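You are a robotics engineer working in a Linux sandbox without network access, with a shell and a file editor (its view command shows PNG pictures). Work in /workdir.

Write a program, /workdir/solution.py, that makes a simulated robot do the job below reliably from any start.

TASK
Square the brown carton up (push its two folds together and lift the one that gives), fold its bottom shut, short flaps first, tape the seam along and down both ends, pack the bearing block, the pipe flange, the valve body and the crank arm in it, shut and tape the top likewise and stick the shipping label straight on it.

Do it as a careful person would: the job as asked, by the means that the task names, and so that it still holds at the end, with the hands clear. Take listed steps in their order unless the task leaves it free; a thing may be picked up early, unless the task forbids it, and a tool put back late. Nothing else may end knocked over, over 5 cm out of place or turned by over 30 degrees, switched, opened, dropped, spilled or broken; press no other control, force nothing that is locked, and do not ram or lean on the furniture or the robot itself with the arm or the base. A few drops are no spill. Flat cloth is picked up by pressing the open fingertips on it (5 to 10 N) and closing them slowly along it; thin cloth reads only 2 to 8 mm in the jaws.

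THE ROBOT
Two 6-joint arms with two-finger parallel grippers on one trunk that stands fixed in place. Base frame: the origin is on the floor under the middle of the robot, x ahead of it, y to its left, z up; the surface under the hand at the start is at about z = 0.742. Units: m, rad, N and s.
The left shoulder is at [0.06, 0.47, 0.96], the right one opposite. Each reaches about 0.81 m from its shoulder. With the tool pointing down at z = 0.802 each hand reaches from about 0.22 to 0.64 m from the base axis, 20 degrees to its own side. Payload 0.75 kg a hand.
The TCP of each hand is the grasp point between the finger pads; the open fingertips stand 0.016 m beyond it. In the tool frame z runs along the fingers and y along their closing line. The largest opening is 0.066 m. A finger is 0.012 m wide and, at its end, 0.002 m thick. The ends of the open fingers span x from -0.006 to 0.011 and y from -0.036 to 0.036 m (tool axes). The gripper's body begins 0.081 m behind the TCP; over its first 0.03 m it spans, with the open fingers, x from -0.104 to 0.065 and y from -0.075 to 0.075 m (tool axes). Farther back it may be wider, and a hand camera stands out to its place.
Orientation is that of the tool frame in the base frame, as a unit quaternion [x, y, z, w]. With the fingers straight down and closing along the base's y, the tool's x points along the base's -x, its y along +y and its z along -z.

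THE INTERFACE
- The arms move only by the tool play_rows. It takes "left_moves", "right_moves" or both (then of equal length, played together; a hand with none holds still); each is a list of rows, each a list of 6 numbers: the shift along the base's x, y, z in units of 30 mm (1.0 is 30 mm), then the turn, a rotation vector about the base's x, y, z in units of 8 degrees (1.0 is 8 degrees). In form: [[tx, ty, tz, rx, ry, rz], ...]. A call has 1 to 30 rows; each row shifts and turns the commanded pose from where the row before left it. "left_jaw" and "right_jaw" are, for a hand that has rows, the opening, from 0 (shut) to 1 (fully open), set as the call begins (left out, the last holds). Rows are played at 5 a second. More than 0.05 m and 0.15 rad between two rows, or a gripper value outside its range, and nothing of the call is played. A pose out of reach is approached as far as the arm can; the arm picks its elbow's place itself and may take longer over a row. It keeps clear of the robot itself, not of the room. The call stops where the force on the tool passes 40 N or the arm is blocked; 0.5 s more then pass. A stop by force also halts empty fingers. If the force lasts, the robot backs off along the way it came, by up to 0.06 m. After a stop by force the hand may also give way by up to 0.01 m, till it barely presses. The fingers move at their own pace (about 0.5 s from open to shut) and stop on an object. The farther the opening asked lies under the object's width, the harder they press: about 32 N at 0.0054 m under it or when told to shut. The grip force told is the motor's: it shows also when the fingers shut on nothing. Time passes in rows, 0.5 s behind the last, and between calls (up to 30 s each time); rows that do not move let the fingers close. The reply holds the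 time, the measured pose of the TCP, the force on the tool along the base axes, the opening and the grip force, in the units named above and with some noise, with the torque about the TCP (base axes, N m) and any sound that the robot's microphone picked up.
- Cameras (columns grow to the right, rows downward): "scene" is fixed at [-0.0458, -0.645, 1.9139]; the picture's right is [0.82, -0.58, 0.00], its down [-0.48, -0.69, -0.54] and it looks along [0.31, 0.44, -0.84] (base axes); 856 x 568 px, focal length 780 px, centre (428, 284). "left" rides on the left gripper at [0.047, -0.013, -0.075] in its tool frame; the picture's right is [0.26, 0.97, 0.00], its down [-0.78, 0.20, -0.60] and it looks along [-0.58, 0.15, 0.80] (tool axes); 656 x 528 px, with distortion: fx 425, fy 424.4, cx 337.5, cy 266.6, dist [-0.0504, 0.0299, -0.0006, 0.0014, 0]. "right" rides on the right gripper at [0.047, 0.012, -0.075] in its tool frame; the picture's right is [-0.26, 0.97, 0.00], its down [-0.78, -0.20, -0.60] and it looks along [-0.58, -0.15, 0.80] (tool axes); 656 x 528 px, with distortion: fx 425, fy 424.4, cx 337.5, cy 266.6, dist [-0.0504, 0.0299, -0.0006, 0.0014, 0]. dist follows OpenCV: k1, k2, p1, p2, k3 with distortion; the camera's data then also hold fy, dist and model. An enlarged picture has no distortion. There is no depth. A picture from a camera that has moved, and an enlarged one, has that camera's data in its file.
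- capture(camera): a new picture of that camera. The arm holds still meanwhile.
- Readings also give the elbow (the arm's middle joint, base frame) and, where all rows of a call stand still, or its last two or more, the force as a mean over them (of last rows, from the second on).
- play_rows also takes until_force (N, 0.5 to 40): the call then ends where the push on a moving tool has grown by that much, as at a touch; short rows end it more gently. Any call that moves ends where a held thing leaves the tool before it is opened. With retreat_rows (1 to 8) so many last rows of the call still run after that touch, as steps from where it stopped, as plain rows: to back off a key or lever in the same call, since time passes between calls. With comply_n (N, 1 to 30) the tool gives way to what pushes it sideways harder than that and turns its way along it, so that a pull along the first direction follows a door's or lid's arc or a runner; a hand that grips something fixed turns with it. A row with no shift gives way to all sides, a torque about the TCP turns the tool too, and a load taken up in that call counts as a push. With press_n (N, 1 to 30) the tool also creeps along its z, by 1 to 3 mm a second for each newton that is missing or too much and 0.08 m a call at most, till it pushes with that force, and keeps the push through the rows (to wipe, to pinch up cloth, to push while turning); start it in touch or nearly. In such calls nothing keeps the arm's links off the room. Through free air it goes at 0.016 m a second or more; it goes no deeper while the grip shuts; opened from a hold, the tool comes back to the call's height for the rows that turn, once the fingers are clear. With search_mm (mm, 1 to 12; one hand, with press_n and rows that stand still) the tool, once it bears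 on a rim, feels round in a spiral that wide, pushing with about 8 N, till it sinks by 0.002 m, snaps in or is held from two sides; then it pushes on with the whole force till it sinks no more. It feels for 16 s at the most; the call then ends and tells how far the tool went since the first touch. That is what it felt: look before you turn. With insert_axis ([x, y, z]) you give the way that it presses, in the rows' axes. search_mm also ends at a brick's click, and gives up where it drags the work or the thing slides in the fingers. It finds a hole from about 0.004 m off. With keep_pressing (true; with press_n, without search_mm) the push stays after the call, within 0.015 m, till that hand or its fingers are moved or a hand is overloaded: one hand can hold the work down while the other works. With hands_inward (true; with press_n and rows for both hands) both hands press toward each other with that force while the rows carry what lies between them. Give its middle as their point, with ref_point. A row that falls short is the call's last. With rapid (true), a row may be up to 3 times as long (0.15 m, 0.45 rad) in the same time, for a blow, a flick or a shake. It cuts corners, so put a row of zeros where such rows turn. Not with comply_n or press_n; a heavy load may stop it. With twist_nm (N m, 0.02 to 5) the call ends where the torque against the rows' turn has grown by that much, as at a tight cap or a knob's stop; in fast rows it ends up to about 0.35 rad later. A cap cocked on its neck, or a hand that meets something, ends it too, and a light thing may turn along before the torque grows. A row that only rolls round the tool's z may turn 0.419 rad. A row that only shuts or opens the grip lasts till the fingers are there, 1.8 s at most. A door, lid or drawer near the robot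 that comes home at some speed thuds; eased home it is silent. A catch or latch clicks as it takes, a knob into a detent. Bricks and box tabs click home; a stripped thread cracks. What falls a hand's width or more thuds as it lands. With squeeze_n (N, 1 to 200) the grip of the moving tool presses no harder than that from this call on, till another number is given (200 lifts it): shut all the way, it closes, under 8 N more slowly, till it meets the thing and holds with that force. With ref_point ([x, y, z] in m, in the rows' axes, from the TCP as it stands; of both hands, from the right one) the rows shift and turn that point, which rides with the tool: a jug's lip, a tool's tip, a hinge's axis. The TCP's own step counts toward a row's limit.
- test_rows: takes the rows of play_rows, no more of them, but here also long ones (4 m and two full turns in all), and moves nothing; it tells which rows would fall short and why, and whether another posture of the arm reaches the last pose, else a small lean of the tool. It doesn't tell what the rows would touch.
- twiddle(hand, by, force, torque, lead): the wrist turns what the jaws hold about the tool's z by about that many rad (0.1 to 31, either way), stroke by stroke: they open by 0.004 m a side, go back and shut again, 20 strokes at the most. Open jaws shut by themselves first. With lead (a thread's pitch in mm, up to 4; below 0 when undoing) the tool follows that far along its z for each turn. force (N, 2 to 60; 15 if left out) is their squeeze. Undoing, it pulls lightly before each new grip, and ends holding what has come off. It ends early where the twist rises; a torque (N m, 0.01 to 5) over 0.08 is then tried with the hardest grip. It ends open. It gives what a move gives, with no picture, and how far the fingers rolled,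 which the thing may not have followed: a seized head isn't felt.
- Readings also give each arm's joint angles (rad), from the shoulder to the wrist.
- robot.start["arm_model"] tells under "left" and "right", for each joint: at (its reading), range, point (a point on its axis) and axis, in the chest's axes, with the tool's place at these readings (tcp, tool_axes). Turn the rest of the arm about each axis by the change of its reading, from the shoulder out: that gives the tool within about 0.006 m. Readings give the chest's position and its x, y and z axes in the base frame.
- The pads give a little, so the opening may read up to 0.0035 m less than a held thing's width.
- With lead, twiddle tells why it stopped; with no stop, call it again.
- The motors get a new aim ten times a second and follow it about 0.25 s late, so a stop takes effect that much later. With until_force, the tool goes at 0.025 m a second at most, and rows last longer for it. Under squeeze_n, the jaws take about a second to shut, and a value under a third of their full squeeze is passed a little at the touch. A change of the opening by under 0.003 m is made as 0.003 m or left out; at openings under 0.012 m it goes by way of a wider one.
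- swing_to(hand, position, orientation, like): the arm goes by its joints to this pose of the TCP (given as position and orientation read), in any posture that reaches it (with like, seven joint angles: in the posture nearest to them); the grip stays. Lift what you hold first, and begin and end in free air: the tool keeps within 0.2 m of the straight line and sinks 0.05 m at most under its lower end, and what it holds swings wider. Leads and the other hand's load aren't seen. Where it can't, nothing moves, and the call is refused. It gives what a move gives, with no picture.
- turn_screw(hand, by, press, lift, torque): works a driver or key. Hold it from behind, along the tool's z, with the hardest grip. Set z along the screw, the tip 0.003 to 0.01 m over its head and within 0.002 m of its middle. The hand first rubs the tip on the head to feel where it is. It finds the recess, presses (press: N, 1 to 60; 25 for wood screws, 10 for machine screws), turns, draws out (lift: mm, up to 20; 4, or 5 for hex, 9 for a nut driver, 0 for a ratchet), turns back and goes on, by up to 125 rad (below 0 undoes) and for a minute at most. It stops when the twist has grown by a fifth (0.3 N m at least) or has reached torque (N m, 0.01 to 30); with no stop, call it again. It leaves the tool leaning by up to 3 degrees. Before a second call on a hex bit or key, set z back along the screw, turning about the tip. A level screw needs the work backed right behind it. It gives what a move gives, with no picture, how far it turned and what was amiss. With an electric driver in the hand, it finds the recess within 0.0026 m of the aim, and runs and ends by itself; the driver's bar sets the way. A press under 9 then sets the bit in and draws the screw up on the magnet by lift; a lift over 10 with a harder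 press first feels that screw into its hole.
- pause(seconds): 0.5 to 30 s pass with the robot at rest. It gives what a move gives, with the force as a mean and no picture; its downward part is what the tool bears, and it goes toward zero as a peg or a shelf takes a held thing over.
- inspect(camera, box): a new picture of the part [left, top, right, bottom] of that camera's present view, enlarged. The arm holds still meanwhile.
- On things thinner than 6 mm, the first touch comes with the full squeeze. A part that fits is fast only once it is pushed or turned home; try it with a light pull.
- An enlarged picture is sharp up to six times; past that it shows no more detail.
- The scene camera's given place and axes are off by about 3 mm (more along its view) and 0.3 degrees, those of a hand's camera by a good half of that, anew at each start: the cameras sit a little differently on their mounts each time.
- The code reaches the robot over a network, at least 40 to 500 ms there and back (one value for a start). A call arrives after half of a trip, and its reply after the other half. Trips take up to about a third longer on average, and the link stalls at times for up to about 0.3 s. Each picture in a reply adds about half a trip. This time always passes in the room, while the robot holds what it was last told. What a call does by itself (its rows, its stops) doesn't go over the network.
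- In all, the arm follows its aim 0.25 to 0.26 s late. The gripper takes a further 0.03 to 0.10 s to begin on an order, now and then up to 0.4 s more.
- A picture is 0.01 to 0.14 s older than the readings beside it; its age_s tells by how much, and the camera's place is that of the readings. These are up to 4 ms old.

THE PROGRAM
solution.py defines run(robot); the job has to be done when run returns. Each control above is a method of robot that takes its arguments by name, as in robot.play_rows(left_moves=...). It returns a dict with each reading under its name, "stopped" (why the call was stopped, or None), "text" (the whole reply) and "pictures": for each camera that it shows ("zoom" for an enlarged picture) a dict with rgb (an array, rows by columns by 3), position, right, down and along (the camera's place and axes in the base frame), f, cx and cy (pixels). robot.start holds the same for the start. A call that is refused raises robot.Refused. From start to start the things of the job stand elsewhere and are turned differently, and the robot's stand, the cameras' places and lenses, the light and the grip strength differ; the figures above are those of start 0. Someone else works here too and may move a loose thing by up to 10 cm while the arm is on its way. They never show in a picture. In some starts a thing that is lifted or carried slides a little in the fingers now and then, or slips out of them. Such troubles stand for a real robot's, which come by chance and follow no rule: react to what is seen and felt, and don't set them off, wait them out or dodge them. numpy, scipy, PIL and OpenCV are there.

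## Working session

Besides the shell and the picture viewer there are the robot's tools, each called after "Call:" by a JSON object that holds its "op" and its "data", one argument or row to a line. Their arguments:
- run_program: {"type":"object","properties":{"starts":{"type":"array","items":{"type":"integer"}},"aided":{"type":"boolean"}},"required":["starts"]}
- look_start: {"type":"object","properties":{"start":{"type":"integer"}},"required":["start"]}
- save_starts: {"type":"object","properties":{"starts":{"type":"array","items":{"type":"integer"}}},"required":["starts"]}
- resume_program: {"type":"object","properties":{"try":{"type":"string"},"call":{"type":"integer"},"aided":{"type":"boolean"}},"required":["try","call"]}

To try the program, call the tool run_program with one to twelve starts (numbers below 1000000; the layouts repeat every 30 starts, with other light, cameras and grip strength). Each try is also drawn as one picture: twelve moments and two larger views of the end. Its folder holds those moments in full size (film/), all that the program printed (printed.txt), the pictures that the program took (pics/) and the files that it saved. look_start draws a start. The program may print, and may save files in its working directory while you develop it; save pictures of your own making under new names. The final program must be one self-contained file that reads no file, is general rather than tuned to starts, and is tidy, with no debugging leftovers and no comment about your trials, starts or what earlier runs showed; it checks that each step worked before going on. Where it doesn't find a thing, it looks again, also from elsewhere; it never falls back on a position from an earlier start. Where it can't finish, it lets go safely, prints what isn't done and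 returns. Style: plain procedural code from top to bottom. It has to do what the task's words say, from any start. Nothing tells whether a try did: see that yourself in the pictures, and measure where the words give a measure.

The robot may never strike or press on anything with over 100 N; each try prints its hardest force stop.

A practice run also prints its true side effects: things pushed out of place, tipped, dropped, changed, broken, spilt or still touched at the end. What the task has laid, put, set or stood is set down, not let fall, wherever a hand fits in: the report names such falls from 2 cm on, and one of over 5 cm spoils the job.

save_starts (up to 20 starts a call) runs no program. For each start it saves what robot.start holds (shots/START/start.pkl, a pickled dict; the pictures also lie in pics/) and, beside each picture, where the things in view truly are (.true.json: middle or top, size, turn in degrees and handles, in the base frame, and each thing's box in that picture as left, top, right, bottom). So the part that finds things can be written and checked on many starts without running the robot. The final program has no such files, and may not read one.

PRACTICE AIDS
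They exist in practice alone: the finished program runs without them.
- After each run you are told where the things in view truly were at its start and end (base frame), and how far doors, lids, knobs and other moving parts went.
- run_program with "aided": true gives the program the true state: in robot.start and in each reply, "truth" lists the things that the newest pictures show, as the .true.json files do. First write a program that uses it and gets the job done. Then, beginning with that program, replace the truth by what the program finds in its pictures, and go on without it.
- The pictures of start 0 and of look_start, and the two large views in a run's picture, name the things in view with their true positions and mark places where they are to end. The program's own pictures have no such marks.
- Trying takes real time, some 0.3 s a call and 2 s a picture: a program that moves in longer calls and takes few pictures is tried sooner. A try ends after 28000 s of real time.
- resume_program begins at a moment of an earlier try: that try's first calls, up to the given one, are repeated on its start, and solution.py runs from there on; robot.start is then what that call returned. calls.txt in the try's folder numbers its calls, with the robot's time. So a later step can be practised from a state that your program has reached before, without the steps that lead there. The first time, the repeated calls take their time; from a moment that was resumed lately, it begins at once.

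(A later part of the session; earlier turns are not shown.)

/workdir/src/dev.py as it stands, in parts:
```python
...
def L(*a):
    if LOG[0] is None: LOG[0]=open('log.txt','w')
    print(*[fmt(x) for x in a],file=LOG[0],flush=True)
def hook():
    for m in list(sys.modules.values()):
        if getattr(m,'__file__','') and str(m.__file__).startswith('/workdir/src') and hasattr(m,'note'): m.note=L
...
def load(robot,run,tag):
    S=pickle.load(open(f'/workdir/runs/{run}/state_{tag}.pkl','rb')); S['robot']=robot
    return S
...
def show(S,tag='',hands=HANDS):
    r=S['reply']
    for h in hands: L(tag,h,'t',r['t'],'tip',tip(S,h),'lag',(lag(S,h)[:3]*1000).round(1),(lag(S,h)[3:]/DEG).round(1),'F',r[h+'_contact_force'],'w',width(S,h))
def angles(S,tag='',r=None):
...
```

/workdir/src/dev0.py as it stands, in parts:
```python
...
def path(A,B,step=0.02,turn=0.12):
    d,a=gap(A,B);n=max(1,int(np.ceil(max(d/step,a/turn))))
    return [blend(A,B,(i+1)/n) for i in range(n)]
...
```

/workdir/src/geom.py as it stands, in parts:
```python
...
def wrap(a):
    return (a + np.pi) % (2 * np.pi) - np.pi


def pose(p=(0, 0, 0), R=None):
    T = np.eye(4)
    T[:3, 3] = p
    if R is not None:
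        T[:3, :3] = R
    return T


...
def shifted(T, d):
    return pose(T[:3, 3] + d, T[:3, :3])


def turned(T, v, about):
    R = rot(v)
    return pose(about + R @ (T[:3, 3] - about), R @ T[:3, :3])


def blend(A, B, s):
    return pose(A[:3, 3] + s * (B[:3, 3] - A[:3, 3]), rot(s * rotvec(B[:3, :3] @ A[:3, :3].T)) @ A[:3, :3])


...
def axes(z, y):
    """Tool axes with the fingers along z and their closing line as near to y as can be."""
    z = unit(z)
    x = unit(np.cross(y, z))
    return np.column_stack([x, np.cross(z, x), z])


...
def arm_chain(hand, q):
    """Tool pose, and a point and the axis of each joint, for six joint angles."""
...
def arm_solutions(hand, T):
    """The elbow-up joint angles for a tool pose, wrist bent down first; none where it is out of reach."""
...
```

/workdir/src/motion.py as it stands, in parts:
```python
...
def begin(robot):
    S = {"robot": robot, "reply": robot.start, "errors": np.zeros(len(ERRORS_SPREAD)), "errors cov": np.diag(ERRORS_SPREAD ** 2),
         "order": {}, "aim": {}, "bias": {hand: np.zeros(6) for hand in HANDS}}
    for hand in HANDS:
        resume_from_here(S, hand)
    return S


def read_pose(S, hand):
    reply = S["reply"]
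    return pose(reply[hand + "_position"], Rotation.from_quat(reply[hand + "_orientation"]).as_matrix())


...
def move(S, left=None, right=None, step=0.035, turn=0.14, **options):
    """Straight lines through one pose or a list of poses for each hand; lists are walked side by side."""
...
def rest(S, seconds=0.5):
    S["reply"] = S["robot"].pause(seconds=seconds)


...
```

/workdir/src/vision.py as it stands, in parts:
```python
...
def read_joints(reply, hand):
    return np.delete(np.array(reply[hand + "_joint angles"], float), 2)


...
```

View /tmp/m.png

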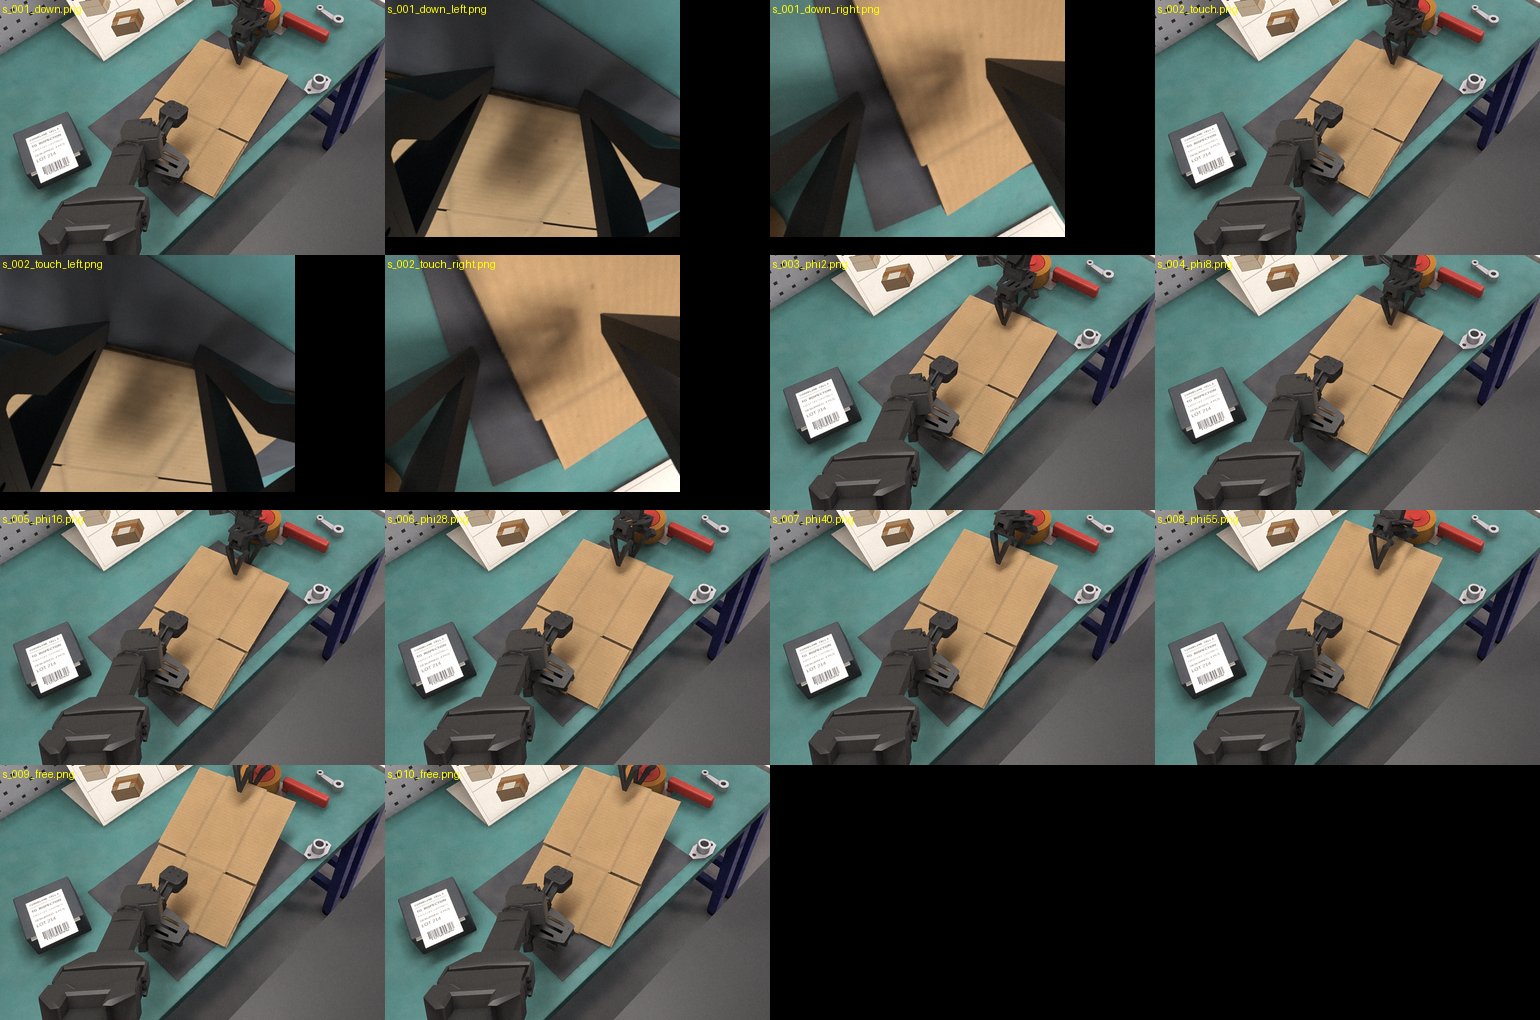

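```bash
cd /workdir && cat > solution.py <<'EOF'
import sys; sys.path.insert(0,'/workdir/src')
from survey import *
from dev import *
hook()
def run(robot):
    S=begin(robot)
    rng=np.random.default_rng(0); data=[]
    def rec(tag):
        data.append((tag,{h:S['order'][h].copy() for h in HANDS},{k:v for k,v in S['reply'].items() if k not in('pictures','truth')}))
    for base in ((0.3,0.3,0.98),(0.45,0.16,0.92),(0.42,0.3,0.90)):
        B={h:pose((base[0],base[1]*SIDE[h],base[2]),axes(-EZ,EY)) for h in HANDS}
        move(S,B['left'],B['right']);rec('big');rest(S,1.0);rec('rest')
        for i in range(22):
            sc=[0.2,1,1,0.4][i%4]
            G={}
            for h in HANDS:
                T=blend(S['aim'][h],B[h],0.5*sc)
                G[h]=turned(shifted(T,rng.normal(0,0.018*sc,3)),rng.normal(0,0.12*sc,3),T[:3,3])
            move(S,G['left'],G['right'],step=[0.005,0.03,0.01][i%3]);rec('s%d'%(i%3))
            if i%5==0: rest(S,0.6);rec('rest')
    pickle.dump(data,open('ident.pkl','wb'))
    L(S['reply']['text'])
EOF
```

```text
(no output)
```

Call:
{"op": "run_program", "data": {
  "starts": [8,2],
  "aided": true
}}

```text
start 8: the program ran to its end; ended at 117 s after 87 calls; force stops 0; side effects: none; picture: runs/012_start8/film.png
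truly, at the start (base frame, m): brown carton middle [0.447, 0.015, 0.744], turned -75.0 degrees; bearing block middle [0.4, 0.297, 0.754], turned 110.0 degrees; brown carton inside top [0.404, 0.003, 0.82], turned -75.0 degrees; pipe flange middle [0.323, -0.298, 0.757], turned 79.0 degrees; valve body middle [0.474, 0.313, 0.757], turned -98.0 degrees; crank arm middle [0.445, -0.506, 0.752], turned -4.0 degrees; shipping label middle [0.586, 0.265, 0.815], turned -107.0 degrees; brown carton back bottom flap middle [0.4, -0.153, 0.753], turned to 0.0 degrees (shut 90.0, open 0.0); brown carton front bottom flap middle [0.361, -0.008, 0.744], turned to 0.0 degrees (shut 90.0, open 0.0); brown carton left wall middle [0.438, 0.049, 0.75], turned to 2.0 degrees (shut 90.0, open 0.0); brown carton left bottom flap middle [0.356, 0.027, 0.75], turned to 0.0 degrees (shut 90.0, open 0.0); brown carton back wall middle [0.485, -0.13, 0.753], turned to 178.0 degrees (shut 90.0, open 0.0); brown carton left top flap middle [0.52, 0.07, 0.75], turned to 0.0 degrees (shut 90.0, open 0.0); label feeder middle [0.611, 0.258, 0.777], turned -107.0 degrees; brown carton front top flap middle [0.533, 0.037, 0.744], turned to 0.0 degrees (shut 90.0, open 0.0); brown carton back top flap middle [0.571, -0.107, 0.753], turned to 0.0 degrees (shut 90.0, open 0.0)
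truly, at the end (base frame, m): brown carton middle [0.447, 0.015, 0.744], turned -75.0 degrees; bearing block middle [0.4, 0.297, 0.754], turned 110.0 degrees; brown carton inside top [0.404, 0.003, 0.82], turned -75.0 degrees; pipe flange middle [0.323, -0.298, 0.757], turned 79.0 degrees; valve body middle [0.474, 0.313, 0.757], turned -98.0 degrees; crank arm middle [0.445, -0.506, 0.752], turned -4.0 degrees; shipping label middle [0.586, 0.265, 0.815], turned -107.0 degrees; brown carton right bottom flap middle [0.412, -0.186, 0.746], turned to -0.0 degrees (shut 90.0, open 0.0); red tape gun middle [0.541, -0.382, 0.769], turned 8.0 degrees; brown carton back bottom flap middle [0.4, -0.153, 0.753], turned to 0.0 degrees (shut 90.0, open 0.0); brown carton right wall middle [0.494, -0.164, 0.746], turned to 2.0 degrees (shut 90.0, open 0.0); brown carton back wall middle [0.485, -0.13, 0.753], turned to 178.0 degrees (shut 90.0, open 0.0); label feeder middle [0.611, 0.258, 0.777], turned -107.0 degrees; brown carton left wall middle [0.438, 0.049, 0.75], turned to 2.0 degrees (shut 90.0, open 0.0); brown carton right top flap middle [0.577, -0.142, 0.746], turned to -0.0 degrees (shut 90.0, open 0.0); brown carton left top flap middle [0.52, 0.07, 0.75], turned to 0.0 degrees (shut 90.0, open 0.0)
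truly, parts that move: brown carton back bottom flap turns from 90 (shut) to 0 (open) degrees: 0 at the start, 0 to 0 on the way, 0 at the end; brown carton front bottom flap turns from 90 (shut) to 0 (open) degrees: 0 at the start, 0 to 0 on the way, 0 at the end; brown carton left wall turns from 90 (shut) to 0 (open) degrees: 2 at the start, 2 to 2 on the way, 2 at the end; brown carton left bottom flap turns from 90 (shut) to 0 (open) degrees: 0 at the start, 0 to 0 on the way, 0 at the end; brown carton back wall turns from 90 (shut) to 0 (open) degrees: 178 at the start, 178 to 178 on the way, 178 at the end; brown carton left top flap turns from 90 (shut) to 0 (open) degrees: 0 at the start, 0 to 0 on the way, 0 at the end; brown carton front top flap turns from 90 (shut) to 0 (open) degrees: 0 at the start, 0 to 0 on the way, 0 at the end; brown carton back top flap turns from 90 (shut) to 0 (open) degrees: 0 at the start, 0 to 0 on the way, 0 at the end

start 2: the program ran to its end; ended at 130 s after 87 calls; force stops 0; side effects: none; picture: runs/012_start2/film.png
truly, at the start (base frame, m): brown carton middle [0.43, 0.025, 0.744], turned -90.0 degrees; bearing block middle [0.435, 0.369, 0.754], turned -28.0 degrees; brown carton inside top [0.385, 0.025, 0.82], turned -90.0 degrees; pipe flange middle [0.273, -0.281, 0.757], turned -61.0 degrees; valve body middle [0.286, 0.367, 0.757], turned -24.0 degrees; crank arm middle [0.311, -0.532, 0.752], turned -16.0 degrees; shipping label middle [0.45, 0.26, 0.815], turned -90.0 degrees; label feeder middle [0.476, 0.26, 0.777], turned -90.0 degrees; brown carton left bottom flap middle [0.345, 0.06, 0.75], turned to 0.0 degrees (shut 90.0, open 0.0); brown carton left wall middle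 [0.43, 0.06, 0.75], turned to 2.0 degrees (shut 90.0, open 0.0); brown carton front bottom flap middle [0.341, 0.025, 0.744], turned to 0.0 degrees (shut 90.0, open 0.0); brown carton back bottom flap middle [0.341, -0.125, 0.753], turned to 0.0 degrees (shut 90.0, open 0.0); brown carton left top flap middle [0.515, 0.06, 0.75], turned to 0.0 degrees (shut 90.0, open 0.0); brown carton front top flap middle [0.519, 0.025, 0.744], turned to 0.0 degrees (shut 90.0, open 0.0); brown carton back wall middle [0.43, -0.125, 0.753], turned to 178.0 degrees (shut 90.0, open 0.0); brown carton back top flap middle [0.519, -0.125, 0.753], turned to 0.0 degrees (shut 90.0, open 0.0)
truly, at the end (base frame, m): brown carton middle [0.43, 0.025, 0.744], turned -90.0 degrees; bearing block middle [0.435, 0.369, 0.754], turned -28.0 degrees; brown carton inside top [0.385, 0.025, 0.82], turned -90.0 degrees; pipe flange middle [0.273, -0.281, 0.757], turned -61.0 degrees; valve body middle [0.286, 0.367, 0.757], turned -24.0 degrees; crank arm middle [0.311, -0.532, 0.752], turned -16.0 degrees; shipping label middle [0.45, 0.26, 0.815], turned -90.0 degrees; label feeder middle [0.476, 0.26, 0.777], turned -90.0 degrees; red tape gun middle [0.519, -0.376, 0.769], turned 10.0 degrees; brown carton right wall middle [0.43, -0.16, 0.746], turned to 2.0 degrees (shut 90.0, open 0.0); brown carton right bottom flap middle [0.345, -0.16, 0.746], turned to -0.0 degrees (shut 90.0, open 0.0); brown carton back wall middle [0.43, -0.125, 0.753], turned to 178.0 degrees (shut 90.0, open 0.0); brown carton right top flap middle [0.515, -0.16, 0.746], turned to -0.0 degrees (shut 90.0, open 0.0); brown carton back bottom flap middle [0.341, -0.125, 0.753], turned to 0.0 degrees (shut 90.0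, open 0.0); brown carton left wall middle [0.43, 0.06, 0.75], turned to 2.0 degrees (shut 90.0, open 0.0); brown carton left bottom flap middle [0.345, 0.06, 0.75], turned to 0.0 degrees (shut 90.0, open 0.0)
truly, parts that move: brown carton left bottom flap turns from 90 (shut) to 0 (open) degrees: 0 at the start, 0 to 0 on the way, 0 at the end; brown carton left wall turns from 90 (shut) to 0 (open) degrees: 2 at the start, 2 to 2 on the way, 2 at the end; brown carton front bottom flap turns from 90 (shut) to 0 (open) degrees: 0 at the start, 0 to 0 on the way, 0 at the end; brown carton back bottom flap turns from 90 (shut) to 0 (open) degrees: 0 at the start, 0 to 0 on the way, 0 at the end; brown carton left top flap turns from 90 (shut) to 0 (open) degrees: 0 at the start, 0 to 0 on the way, 0 at the end; brown carton front top flap turns from 90 (shut) to 0 (open) degrees: 0 at the start, 0 to 0 on the way, 0 at the end; brown carton back wall turns from 90 (shut) to 0 (open) degrees: 178 at the start, 178 to 178 on the way, 178 at the end; brown carton back top flap turns from 90 (shut) to 0 (open) degrees: 0 at the start, 0 to 0 on the way, 0 at the end
```

```bash
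cd /workdir && cat > tools/ident.py <<'EOF'
import sys,pickle; sys.path.insert(0,'/workdir/src')
from motion import *
import matplotlib; matplotlib.use('Agg'); import matplotlib.pyplot as plt
runs=sys.argv[1:]
fig,ax=plt.subplots(2*len(runs),6,figsize=(18,5.2*len(runs)))
for ri,run in enumerate(runs):
  d=pickle.load(open(f'/workdir/runs/{run}/ident.pkl','rb'))
  for hi,h in enumerate(HANDS):
    Q=[];E=[];TAU=[];tags=[]
    for tag,o,r in d:
        q=read_joints(r,h); T,P,D=arm_chain(h,q)
        Tr=pose(r[h+'_position'],Rotation.from_quat(r[h+'_orientation']).as_matrix())
        qq=min(arm_solutions(h,Tr),key=lambda s:np.abs(wrap(s-q)).sum())
        qc=min(arm_solutions(h,o[h]),key=lambda s:np.abs(wrap(s-q)).sum())
        J=np.vstack([np.cross(D,T[:3,3]-P).T,D.T])
        TAU.append(J.T@np.r_[r[h+'_contact_force'],r[h+'_torque']]);Q.append(qc);E.append(qc-qq);tags.append(tag)
    Q,E,TAU=map(np.array,(Q,E,TAU));dQ=np.vstack([np.zeros(6),np.diff(Q,axis=0)])
    kp=[np.polyfit(E[:,j],-TAU[:,j],1) for j in range(6)]
    print(run,h,'kp',np.round([k[0] for k in kp],1),'off',np.round([k[1] for k in kp],2),'res',np.round([np.std(-TAU[:,j]-np.polyval(kp[j],E[:,j])) for j in range(6)],3))
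    for j in range(6):
        a=ax[2*ri+hi,j]
        for t,c in(('s0','r'),('s1','b'),('s2','g'),('rest','k'),('big','m')):
            m=np.array([x==t for x in tags]); a.plot(dQ[m,j]/DEG,E[m,j]/DEG,c+'.')
        a.set_xlim(-8,8);a.grid();a.set_title(f'{run} {h} j{j}')
plt.tight_layout();plt.savefig('/tmp/m.png',dpi=80)
EOF
python3 tools/ident.py 012_start8 012_start2; cat runs/012_start8/log.txt
```

```text
t: 117.0
left_position: [0.3891, 0.2831, 0.8733]
left_orientation: [0.021, 0.998, 0.053, 0.021]
left_contact_force: [-6.2, 4.4, -0.6]
left_torque: [-0.11, 0.0, -0.1]
left_grip_width: 0.0661
left_grasp_force: 0.0
left_joint angles: [0.576, 0.246, 0.0, 1.906, -0.131, 1.012, 0.606]
left_elbow: [0.1699, 0.3989, 1.237]
right_position: [0.4123, -0.3095, 0.9044]
right_orientation: [-0.074, 0.993, -0.056, -0.077]
right_contact_force: [1.2, 1.2, 2.4]
right_torque: [0.0, 0.04, -0.13]
right_grip_width: 0.0661
right_grasp_force: 0.1
right_joint angles: [0.452, 0.319, 0.0, 1.682, -0.049, 1.323, 0.318]
right_elbow: [0.1959, -0.404, 1.226]
left joints allow a turn about the tool's z of: [3.665, -2.443]
right joints allow a turn about the tool's z of: [2.618, -3.316]
chest position: [-0.0, 0.0001, 0.9601]
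chest axes: [[1.0, 0.0, 0.0], [0.0, 1.0, 0.0], [0.0, 0.0, 1.0]]Traceback (most recent call last):
  File "/workdir/tools/ident.py", line 3, in <module>
    import matplotlib; matplotlib.use('Agg'); import matplotlib.pyplot as plt
    ^^^^^^^^^^^^^^^^^
ModuleNotFoundError: No module named 'matplotlib'
```

View /tmp/m.png

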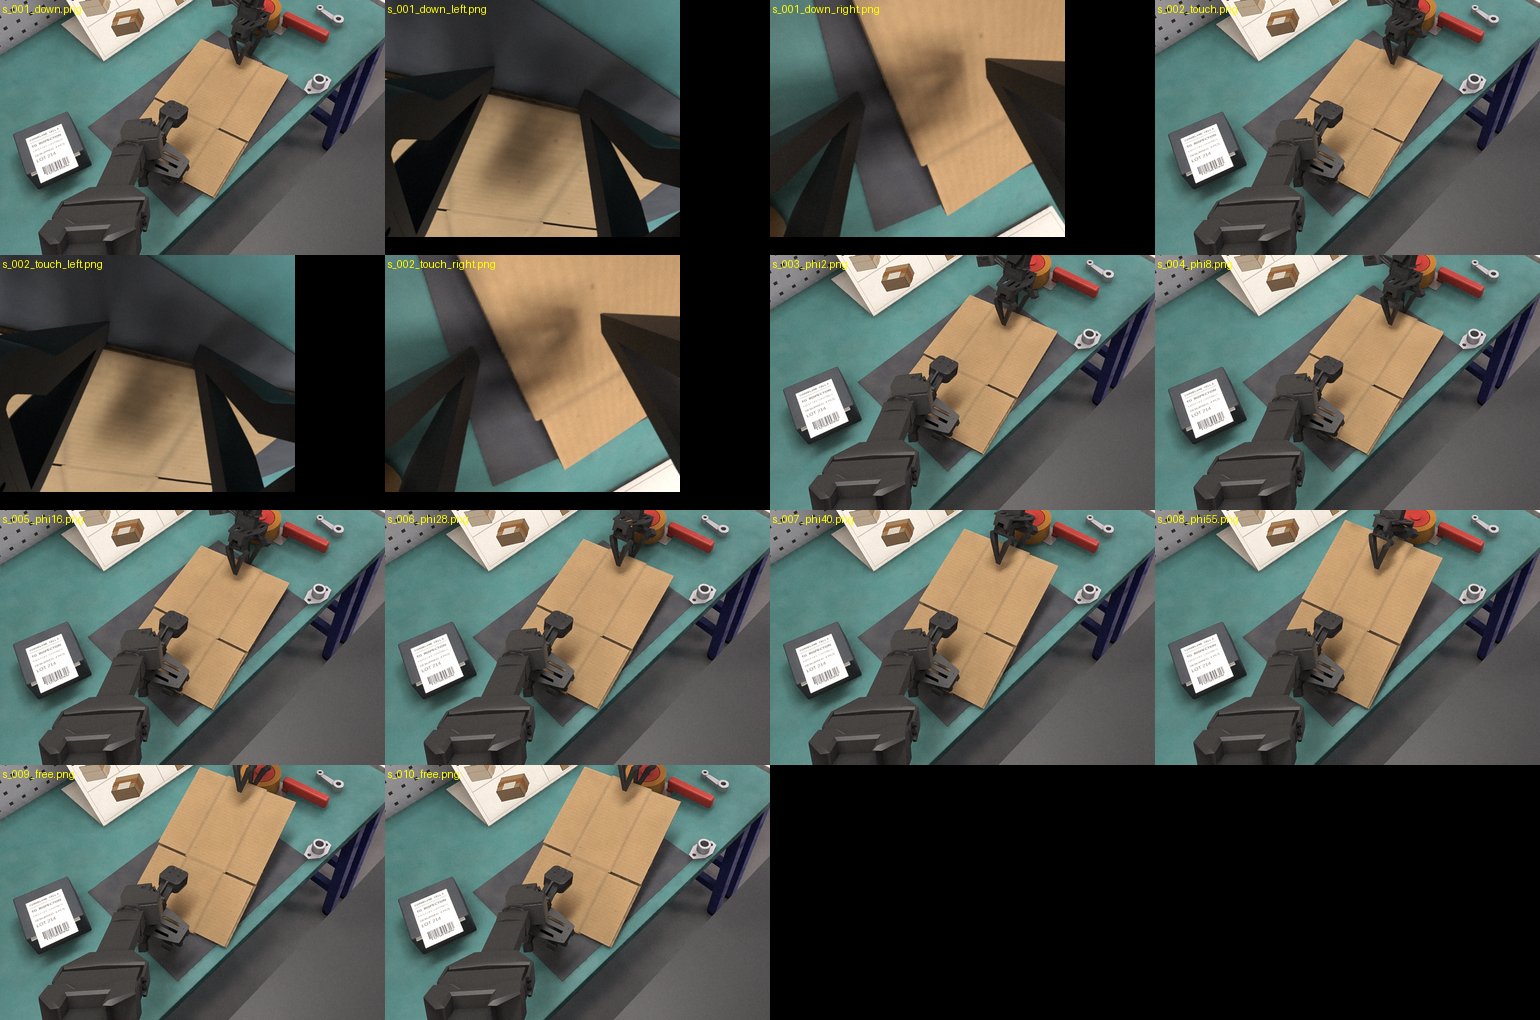

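```bash
cd /workdir && cat > tools/plot.py <<'EOF'
import numpy as np,cv2
COL={'r':(0,0,255),'b':(255,0,0),'g':(0,150,0),'k':(0,0,0),'m':(255,0,255),'c':(200,200,0)}
def panel(series,title='',xl=None,yl=None,w=230,h=170,lines=False):
    im=np.full((h,w,3),255,'u1')
    X=np.concatenate([s[0] for s in series]);Y=np.concatenate([s[1] for s in series])
    xl=xl or (X.min(),X.max()); yl=yl or (Y.min(),Y.max())
    fx=lambda x:int(np.clip((x-xl[0])/(xl[1]-xl[0]+1e-12)*(w-10)+5,0,w-1)); fy=lambda y:int(np.clip(h-5-(y-yl[0])/(yl[1]-yl[0]+1e-12)*(h-20),0,h-1))
    cv2.line(im,(fx(0),12),(fx(0),h),(200,200,200));cv2.line(im,(0,fy(0)),(w,fy(0)),(200,200,200))
    for x,y,c in series:
        pts=[(fx(a),fy(b)) for a,b in zip(x,y)]
        for p in pts: cv2.circle(im,p,2 if not lines else 1,COL[c],-1)
        if lines: cv2.polylines(im,[np.array(pts)],False,COL[c])
    cv2.putText(im,f'{title} y[{yl[0]:.2f},{yl[1]:.2f}]',(2,10),0,0.35,(0,0,0));cv2.rectangle(im,(0,0),(w-1,h-1),(0,0,0))
    return im
EOF
python3 - <<'EOF'
s=open('/workdir/tools/ident.py').read()
s=s.replace("import matplotlib; matplotlib.use('Agg'); import matplotlib.pyplot as plt","from plot import panel\nrows=[]").replace("fig,ax=plt.subplots(2*len(runs),6,figsize=(18,5.2*len(runs)))\n","")
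s=s[:s.index("    for j in range(6):\n        a=ax")]+'''    rows.append(np.hstack([panel([(dQ[m,j]/DEG,E[m,j]/DEG,c) for t,c in(('s0','r'),('s1','b'),('s2','g'),('rest','k'),('big','m')) for m in [np.array([x==t for x in tags])]],f'{run[4:]} {h} j{j}',(-8,8)) for j in range(6)]))
cv2.imwrite('/tmp/m.png',np.vstack(rows))
'''
open('/workdir/tools/ident.py','w').write(s)
EOF
python3 tools/ident.py 012_start8 012_start2
```

```text
012_start8 left kp [  36.5  -25.1  197.2   -0.5 -101.4    5.4] off [-0.05 -0.21  0.98 -0.02 -0.21 -0.02] res [0.349 0.638 1.824 0.199 1.579 0.068]
012_start8 right kp [ 39.9 -27.4 183.9  -6.6 -77.1   8.3] off [-0.03 -0.2   1.64 -0.05  0.26 -0.04] res [0.326 0.782 1.893 0.181 1.825 0.056]
012_start2 left kp [ 33.7  -4.  129.8  -0.9 -63.    4.8] off [-0.05 -0.27  0.76 -0.01 -0.1  -0.02] res [0.296 0.577 1.832 0.16  1.471 0.07 ]
012_start2 right kp [ 35.3 -18.1 145.3  -0.9 -72.9   6.5] off [-0.09 -0.2   1.99 -0.02  0.39 -0.06] res [0.331 0.646 1.796 0.191 1.592 0.054]
```

View /tmp/m.png

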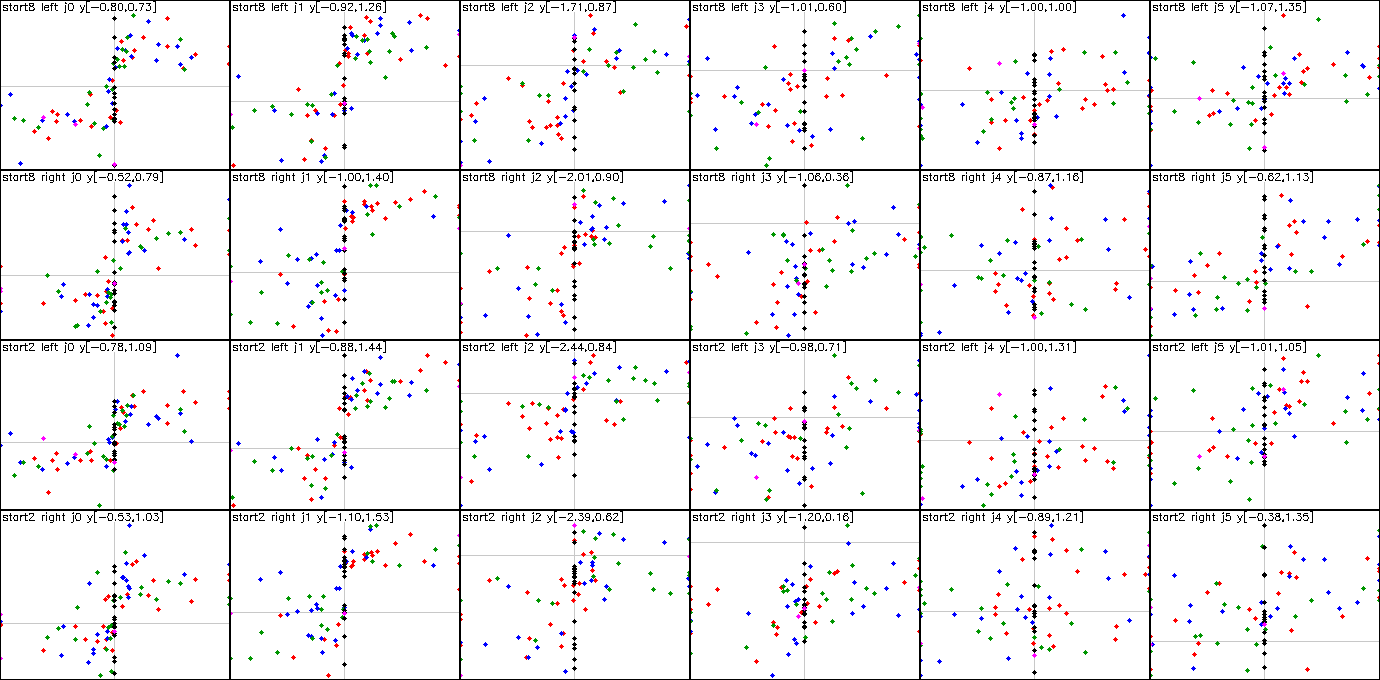

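```bash
cd /workdir && cat > tools/ident2.py <<'EOF'
import sys,pickle; sys.path.insert(0,'/workdir/src')
from motion import *
np.set_printoptions(linewidth=200,suppress=True,precision=2)
d=pickle.load(open(f'/workdir/runs/012_start8/ident.pkl','rb'));h='right'
prev=None
for tag,o,r in d[29:62]:
    q=read_joints(r,h); T,P,D=arm_chain(h,q)
    Tr=pose(r[h+'_position'],Rotation.from_quat(r[h+'_orientation']).as_matrix())
    qq=min(arm_solutions(h,Tr),key=lambda s:np.abs(wrap(s-q)).sum())
    qc=min(arm_solutions(h,o[h]),key=lambda s:np.abs(wrap(s-q)).sum())
    if prev is not None: print(tag.ljust(4),'dq',(qc-prev)/DEG,'E',(qc-q)/DEG,'fk',(qq-q)/DEG,'mm',((o[h]-Tr)[:3,3]*1000).round(0),r[h+'_contact_force'])
    prev=qc
EOF
python3 tools/ident2.py | sed 's/  */ /g'
```

```text
rest dq [0. 0. 0. 0. 0. 0.] E [-0.14 0.56 -1.1 -0.29 0.4 -0.19] fk [ 0.02 0.04 -0.02 0.03 0.04 0.01] mm [4. 0. 1.] [-10.1, -7.8, -1.2]
s0 dq [ 0.51 2.37 -3.51 -2.32 1.27 1.01] E [ 0.32 1.04 -1.8 -0.6 0.92 0.47] fk [ 0.02 -0.07 0.21 -0.02 -0.21 0.06] mm [3. 3. 1.] [-11.0, -8.9, -1.9]
rest dq [0. 0. 0. 0. 0. 0.] E [ 0.32 1.04 -1.74 -0.6 0.92 0.47] fk [ 0.02 -0.01 0.16 -0.02 -0.15 0.06] mm [3. 3. 1.] [-10.4, -8.7, -1.9]
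s1 dq [ 0.61 -2.4 14.95 -4.08 -18.24 10.01] E [ 0.41 -0.62 -0.49 -0.33 0.09 0.8 ] fk [-0.03 -0.13 0.04 -0.06 -0.16 0.09] mm [1. 4. 7.] [11.1, 7.5, -3.3]
s2 dq [ 2.98 -6.11 6.93 -1.58 -6.09 -5.02] E [ 0.36 -0.31 -0.83 -0.19 0.6 -0.21] fk [ 0.04 0.02 -0.11 -0.07 0.12 0.18] mm [1. 4. 6.] [9.0, 7.5, -1.3]
s0 dq [-1.26 -0.47 -0.98 2.14 2.29 -0.72] E [-0.15 -0.5 -1.52 -0.23 0.48 0.27] fk [ 0.02 -0.06 0.04 -0.05 -0.1 0.16] mm [ 7. 3. 12.] [-0.5, 0.2, -5.3]
s1 dq [ 0.85 -0.07 -0.67 -1.29 1.22 0.88] E [ 0.58 -0.33 -1.79 -0.65 0.72 0.53] fk [ 0.03 -0.05 -0.02 -0.05 0.01 0.11] mm [ 4. 7. 12.] [0.3, -1.0, -5.7]
s2 dq [-4.89 1.67 -8.33 4.47 14.15 -4.72] E [-0.01 0.94 -1.3 -0.37 0.49 0.45] fk [-0.01 0.01 0.11 -0.03 -0.01 0.12] mm [ 4. 2. -0.] [-10.8, -6.9, -1.5]
rest dq [0. 0. 0. 0. 0. 0.] E [-0.01 0.82 -1.25 -0.37 0.37 0.45] fk [-0.04 -0.04 -0.01 0.05 0.07 0.07] mm [ 4. 2. -1.] [-8.2, -6.7, -1.4]
s0 dq [ 2.42 11.7 -18.51 -7.04 13.23 1.93] E [ 0.4 1.01 -1.94 -0.48 0.77 0.37] fk [ 0. -0.07 0.02 -0.09 -0.11 0.06] mm [2. 5. 1.] [-10.8, -9.7, -1.1]
s1 dq [-1.58 1.58 -2.73 3.58 1.11 -5.22] E [-0.27 0.93 -1.75 -0.05 1.01 -0.27] fk [-0.01 -0.13 0.26 -0.06 -0.15 0.06] mm [4. 0. 1.] [-13.0, -9.4, -2.4]
s2 dq [-0.65 -1.26 2.53 1.79 -2. 0.01] E [-0.23 -0.33 -0.14 -0.32 0.39 0.03] fk [ 0.01 -0.05 0.1 0.03 -0.02 0.06] mm [ 2. -3. 4.] [8.7, 8.1, 1.7]
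s0 dq [ 5.87 2.97 -0.83 -9.23 -0.9 7.49] E [ 0.26 0.91 -1.66 -0.38 0.81 0.53] fk [-0.01 0.04 -0.03 -0.07 -0.02 0.06] mm [2. 3. 1.] [-9.6, -9.9, 0.9]
s1 dq [-3.77 0.55 -3.36 5.9 5.16 -5.48] E [-0.02 0.94 -1.64 -0.39 0.65 -0.13] fk [ 0.06 -0.02 0.01 -0.09 -0.05 0.02] mm [ 4. 1. -0.] [-11.8, -9.8, -2.6]
rest dq [0. 0. 0. 0. 0. 0.] E [-0.02 0.94 -1.64 -0.44 0.65 -0.13] fk [ 0.05 -0.05 0.03 -0.05 -0.11 0.11] mm [ 4. 1. -0.] [-11.9, -9.0, -0.6]
s2 dq [ 1.91 -4.93 9.65 1.25 -10.22 -0. ] E [ 0.28 -0.78 -0.41 -0.34 0.45 0.15] fk [ 0.04 0.04 0.01 -0.1 -0.01 0.05] mm [ 0. 2. 10.] [12.6, 10.2, -1.1]
s0 dq [-0.69 -0.59 0.75 2.38 -0.03 -0.62] E [-0.41 -0.97 -0.12 -0.02 0.42 0.16] fk [ 0.01 -0.03 -0.06 -0.07 -0. 0.16] mm [ 2. -3. 9.] [10.7, 11.1, -1.5]
s1 dq [ -1.59 6.41 -16.98 6.41 24.09 5.45] E [-0.28 0.85 -1.63 0.09 1.02 0.17] fk [ 0.08 -0.04 0.04 -0.06 -0.05 -0.03] mm [ 3. -1. 1.] [-13.6, -10.9, -2.7]
s2 dq [ -4.12 -6.9 10.59 5.07 -10.11 -21.06] E [-0.1 -0.78 -0.15 -0.35 0.19 -0.49] fk [ 0.04 0.02 0.02 -0.06 -0.05 0.13] mm [ 2. -2. 8.] [14.5, 9.5, 0.8]
s0 dq [ 0.92 -1.19 1.22 -1.75 -2.89 5.62] E [ 0.3 -0.95 -0.13 -0.49 -0.12 0.26] fk [ 0. -0.01 -0.02 -0.02 -0.09 -0.03] mm [0. 1. 8.] [9.3, 5.4, 0.0]
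rest dq [0. 0. 0. 0. 0. 0.] E [ 0.3 -0.83 -0.19 -0.49 0.28 0.26] fk [ 0.01 -0.02 0.03 -0.01 -0.08 -0.04] mm [-1. 1. 8.] [13.8, 8.9, 1.3]
s1 dq [ 0.96 -1.63 2.32 -0.72 -2.58 1.76] E [ 0.23 -0.97 0.13 -0.52 0.1 0.19] fk [ 0.04 0.03 0.06 -0.1 -0.12 0.03] mm [-1. -0. 8.] [13.4, 9.4, 0.3]
s2 dq [ 10.25 -8.58 20.79 -26.12 -30.86 20.45] E [ 0.22 -0.67 -0.1 -1.03 0.35 1.15] fk [ 0. 0.01 0.09 -0.05 -0.09 0.03] mm [ 1. -0. 8.] [9.2, 8.7, -1.0]
s0 dq [-2.15 -3.71 0.22 7.2 6.47 -4.21] E [-0.16 -0.77 -0.17 -0.13 0.75 0.15] fk [ 0.01 0.09 -0.07 0.03 0.05 -0.03] mm [ 0. -3. 8.] [8.9, 9.1, -1.3]
s1 dq [ 1. -1.68 2.17 -0.93 -1.44 4.64] E [ 0.33 -0.74 -0.17 -0.14 0.4 0.78] fk [-0.05 0. -0.01 0.06 0.02 0.08] mm [-2. 2. 7.] [9.9, 8.6, 0.9]
s2 dq [-1.05 2.02 -2.88 3.06 3.37 -1.25] E [-0.32 0.53 -0.99 0.29 0.33 -0.19] fk [-0.01 -0.08 0.05 -0.07 -0.09 0.14] mm [3. 1. 0.] [-8.2, -7.4, -2.3]
rest dq [0. 0. 0. 0. 0. 0.] E [-0.32 0.53 -0.99 0.29 0.33 -0.19] fk [-0.02 -0.05 -0.02 -0.07 -0.06 0.13] mm [3. 1. 0.] [-6.8, -4.7, -0.8]
s0 dq [ -5.23 10.55 -19.04 12.29 24.64 -11.83] E [-0.22 0.88 -1.81 -0.09 1.08 0.02] fk [ 0.03 -0.03 -0.03 0. 0.04 0.08] mm [4. 0. 1.] [-11.3, -8.0, -3.2]
big dq [-14.5 -17.16 36.85 -0.49 -25.89 -12.33] E [-0.1 -0.18 0.15 -0.57 -0.29 0.18] fk [ 0.01 -0.04 0.1 -0. -0.1 0.15] mm [ 2. -2. 1.] [9.2, 5.3, -1.9]
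rest dq [0. 0. 0. 0. 0. 0.] E [-0.1 -0.18 -0.08 -0.69 -0.17 0.18] fk [ 0.02 -0.09 0.03 -0.12 -0.1 0.17] mm [ 2. -2. 1.] [8.2, 4.7, -1.0]
s0 dq [-0.17 -0.05 1.3 -0.27 -2.89 2.32] E [-0.28 -0.11 0.02 -0.79 -0.37 0.73] fk [ 0.01 -0.08 0.02 -0.1 -0.08 0.15] mm [ 3. -3. 0.] [8.1, 4.1, 0.5]
rest dq [0. 0. 0. 0. 0. 0.] E [-0.28 -0.11 0.02 -0.67 -0.37 0.73] fk [-0.01 -0.1 0.04 0.02 -0.09 0.13] mm [ 3. -3. 0.] [8.1, 4.4, -0.8]
```

```bash
cd /workdir && cat > tools/ident3.py <<'EOF'
import sys,pickle; sys.path.insert(0,'/workdir/src')
from motion import *
np.set_printoptions(linewidth=200,suppress=True,precision=2)
for run in('012_start8','012_start2'):
 d=pickle.load(open(f'/workdir/runs/{run}/ident.pkl','rb'))
 for h in HANDS:
  Q=[];E=[];Js=[];F=[]
  for tag,o,r in d:
    q=read_joints(r,h); T,P,D=arm_chain(h,q)
    qc=min(arm_solutions(h,o[h]),key=lambda s:np.abs(wrap(s-q)).sum())
    Q.append(qc);E.append(qc-q);Js.append(np.vstack([np.cross(D,T[:3,3]-P).T,D.T]));F.append(np.r_[r[h+'_contact_force'],r[h+'_torque']])
  Q,E,Js,F=map(np.array,(Q,E,Js,F))
  s=np.zeros(6);Ss=[];H=vec(.3,.75,.8,.2,.2,.3)*DEG
  for i in range(len(Q)):
    if i: s=np.clip(s+(Q[i]-Q[i-1])/H,-1,1)
    Ss.append(s)
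  Ss=np.array(Ss)
  A=np.column_stack([Ss,np.ones(len(Ss))]);co=np.linalg.lstsq(A[1:],E[1:],rcond=None)[0]
  res=E-A@co
  print(run,h);print((co/DEG).T)
  print(' mm raw',np.einsum('nij,nj->ni',Js,E)[1:,:3].std(0)*1000,'mean',np.einsum('nij,nj->ni',Js,E)[1:,:3].mean(0)*1000,'res',np.einsum('nij,nj->ni',Js,res)[1:,:3].std(0)*1000)
  for name,n in(('3j',3),('6j',6)):
    M=np.array([-np.linalg.pinv(J[:3,:n].T) for J in Js])
    X=np.concatenate([M*E[:,None,:n],M],2).reshape(-1,2*n);y=F[:,:3].ravel()
    k=np.linalg.lstsq(X,y,rcond=None)[0];print(' kp',name,k,'res',np.std(X@k-y))
  tau=-np.einsum('nij,ni->nj',Js[:,:3,:3],F[:,:3]); print(' tau sd',tau.std(0),'vs s',[np.polyfit(Ss[:,j],tau[:,j],1).round(2) for j in range(3)])
EOF
python3 tools/ident3.py | sed 's/  */ /g'
```

```text
012_start8 left
[[ 0.26 0.02 0.03 -0.03 0.04 0.04 0.05]
 [-0.03 0.57 0.01 0.04 0.03 0.05 0.29]
 [ 0.07 -0.04 0.41 0.09 -0.06 0.1 -0.33]
 [ 0.13 0. -0.06 0.27 -0.11 -0.01 -0.21]
 [-0.05 0.01 0.01 -0.06 0.18 -0.06 -0.13]
 [-0.06 -0.1 -0.06 -0.09 0.04 0.25 0.22]]
 mm raw [2.1 2.15 3.8 ] mean [ 2.11 -0.71 -0.36] res [1.13 1.11 3.09]
 kp 3j [ 44.37 78.7 140.87 -0.03 -0.79 0.69] res 3.3192564340164776
 kp 6j [ 68.65 98.84 354.4 51.8 144.17 0. -0.46 -0.51 0.63 0.91 1.89 -0. ] res 3.0644025847944762
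 tau sd [0.47 0.75 2.87] vs s [array([ 0.3 , -0.03]), array([-0.37, -0.32]), array([ 2.96, -0.07])]
012_start8 right
[[ 0.3 -0.05 -0.04 0.01 0.01 -0. 0.08]
 [-0.04 0.61 0.09 -0.07 0.15 0.05 0.41]
 [ 0.05 -0.04 0.56 0.05 -0.02 0.06 -0.52]
 [ 0.03 0.08 0.1 0.16 0.08 -0.01 -0.43]
 [ 0. 0.03 -0.07 0.03 0.07 -0.07 0.04]
 [ 0.02 -0.06 0. -0.02 -0. 0.29 0.29]]
 mm raw [2.26 2.37 4.4 ] mean [2.43 0.4 0.34] res [1.2 0.99 3.84]
 kp 3j [ 41.99 75.98 136.95 -0.08 -0.81 1.31] res 3.4212668193284714
 kp 6j [ 84.18 87.12 346.44 45.75 134.03 -0. 1.16 -0.3 1.28 -2.12 2.14 -0. ] res 3.200067403353345
 tau sd [0.44 0.89 3.12] vs s [array([0.29, 0.02]), array([-0.44, -0.42]), array([ 3.14, -0.12])]
012_start2 left
[[ 0.24 0.06 0.1 -0.03 0.06 0.02 0.13]
 [-0.12 0.57 -0.01 -0.04 0.05 0.08 0.33]
 [ 0.05 0.03 0.46 0.13 -0.05 0.13 -0.33]
 [ 0.06 -0.02 -0.04 0.22 -0.07 -0.01 -0.22]
 [ 0.03 -0.03 -0.13 -0.03 0.1 -0.07 -0.18]
 [-0.06 -0.04 0.04 -0.06 0.08 0.29 0.21]]
 mm raw [2.03 1.74 4.12] mean [ 1.88 -1.16 -0.8 ] res [1.39 0.95 3.19]
 kp 3j [ 31.35 100.96 81.19 -0.05 -0.92 0.51] res 3.270070213264404
 kp 6j [ 51.62 125.04 279.68 29.81 158.07 0. -0.38 -0.83 0.59 0.63 1.82 -0. ] res 3.093767149037141
 tau sd [0.39 0.63 2.48] vs s [array([0.26, 0.02]), array([-0.1 , -0.28]), array([2.51, 0.09])]
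012_start2 right
[[ 0.29 -0.06 -0.01 0.03 -0.02 0.01 0.16]
 [-0.08 0.56 0.07 -0.05 0.16 0.09 0.45]
 [ 0.11 -0.05 0.47 0.02 -0.07 0.02 -0.76]
 [ 0.01 0.06 0.11 0.11 0.08 -0.02 -0.57]
 [-0.07 0.06 -0.1 -0.01 0.08 -0. 0.11]
 [ 0.06 -0.06 0.03 0.08 -0.05 0.25 0.47]]
 mm raw [2.36 1.99 4.35] mean [3.23 1.01 1.15] res [1.44 1.04 3.94]
 kp 3j [ 35.09 80.73 104.27 -0.12 -0.85 1.57] res 3.287548937955938
 kp 6j [ 63.38 96.02 283.01 68.73 123.44 0. 0.11 -0.63 2.45 0.15 1.49 -0. ] res 3.2228916058527934
 tau sd [0.43 0.73 2.69] vs s [array([ 0.3 , -0.01]), array([-0.27, -0.36]), array([2.64, 0. ])]
```

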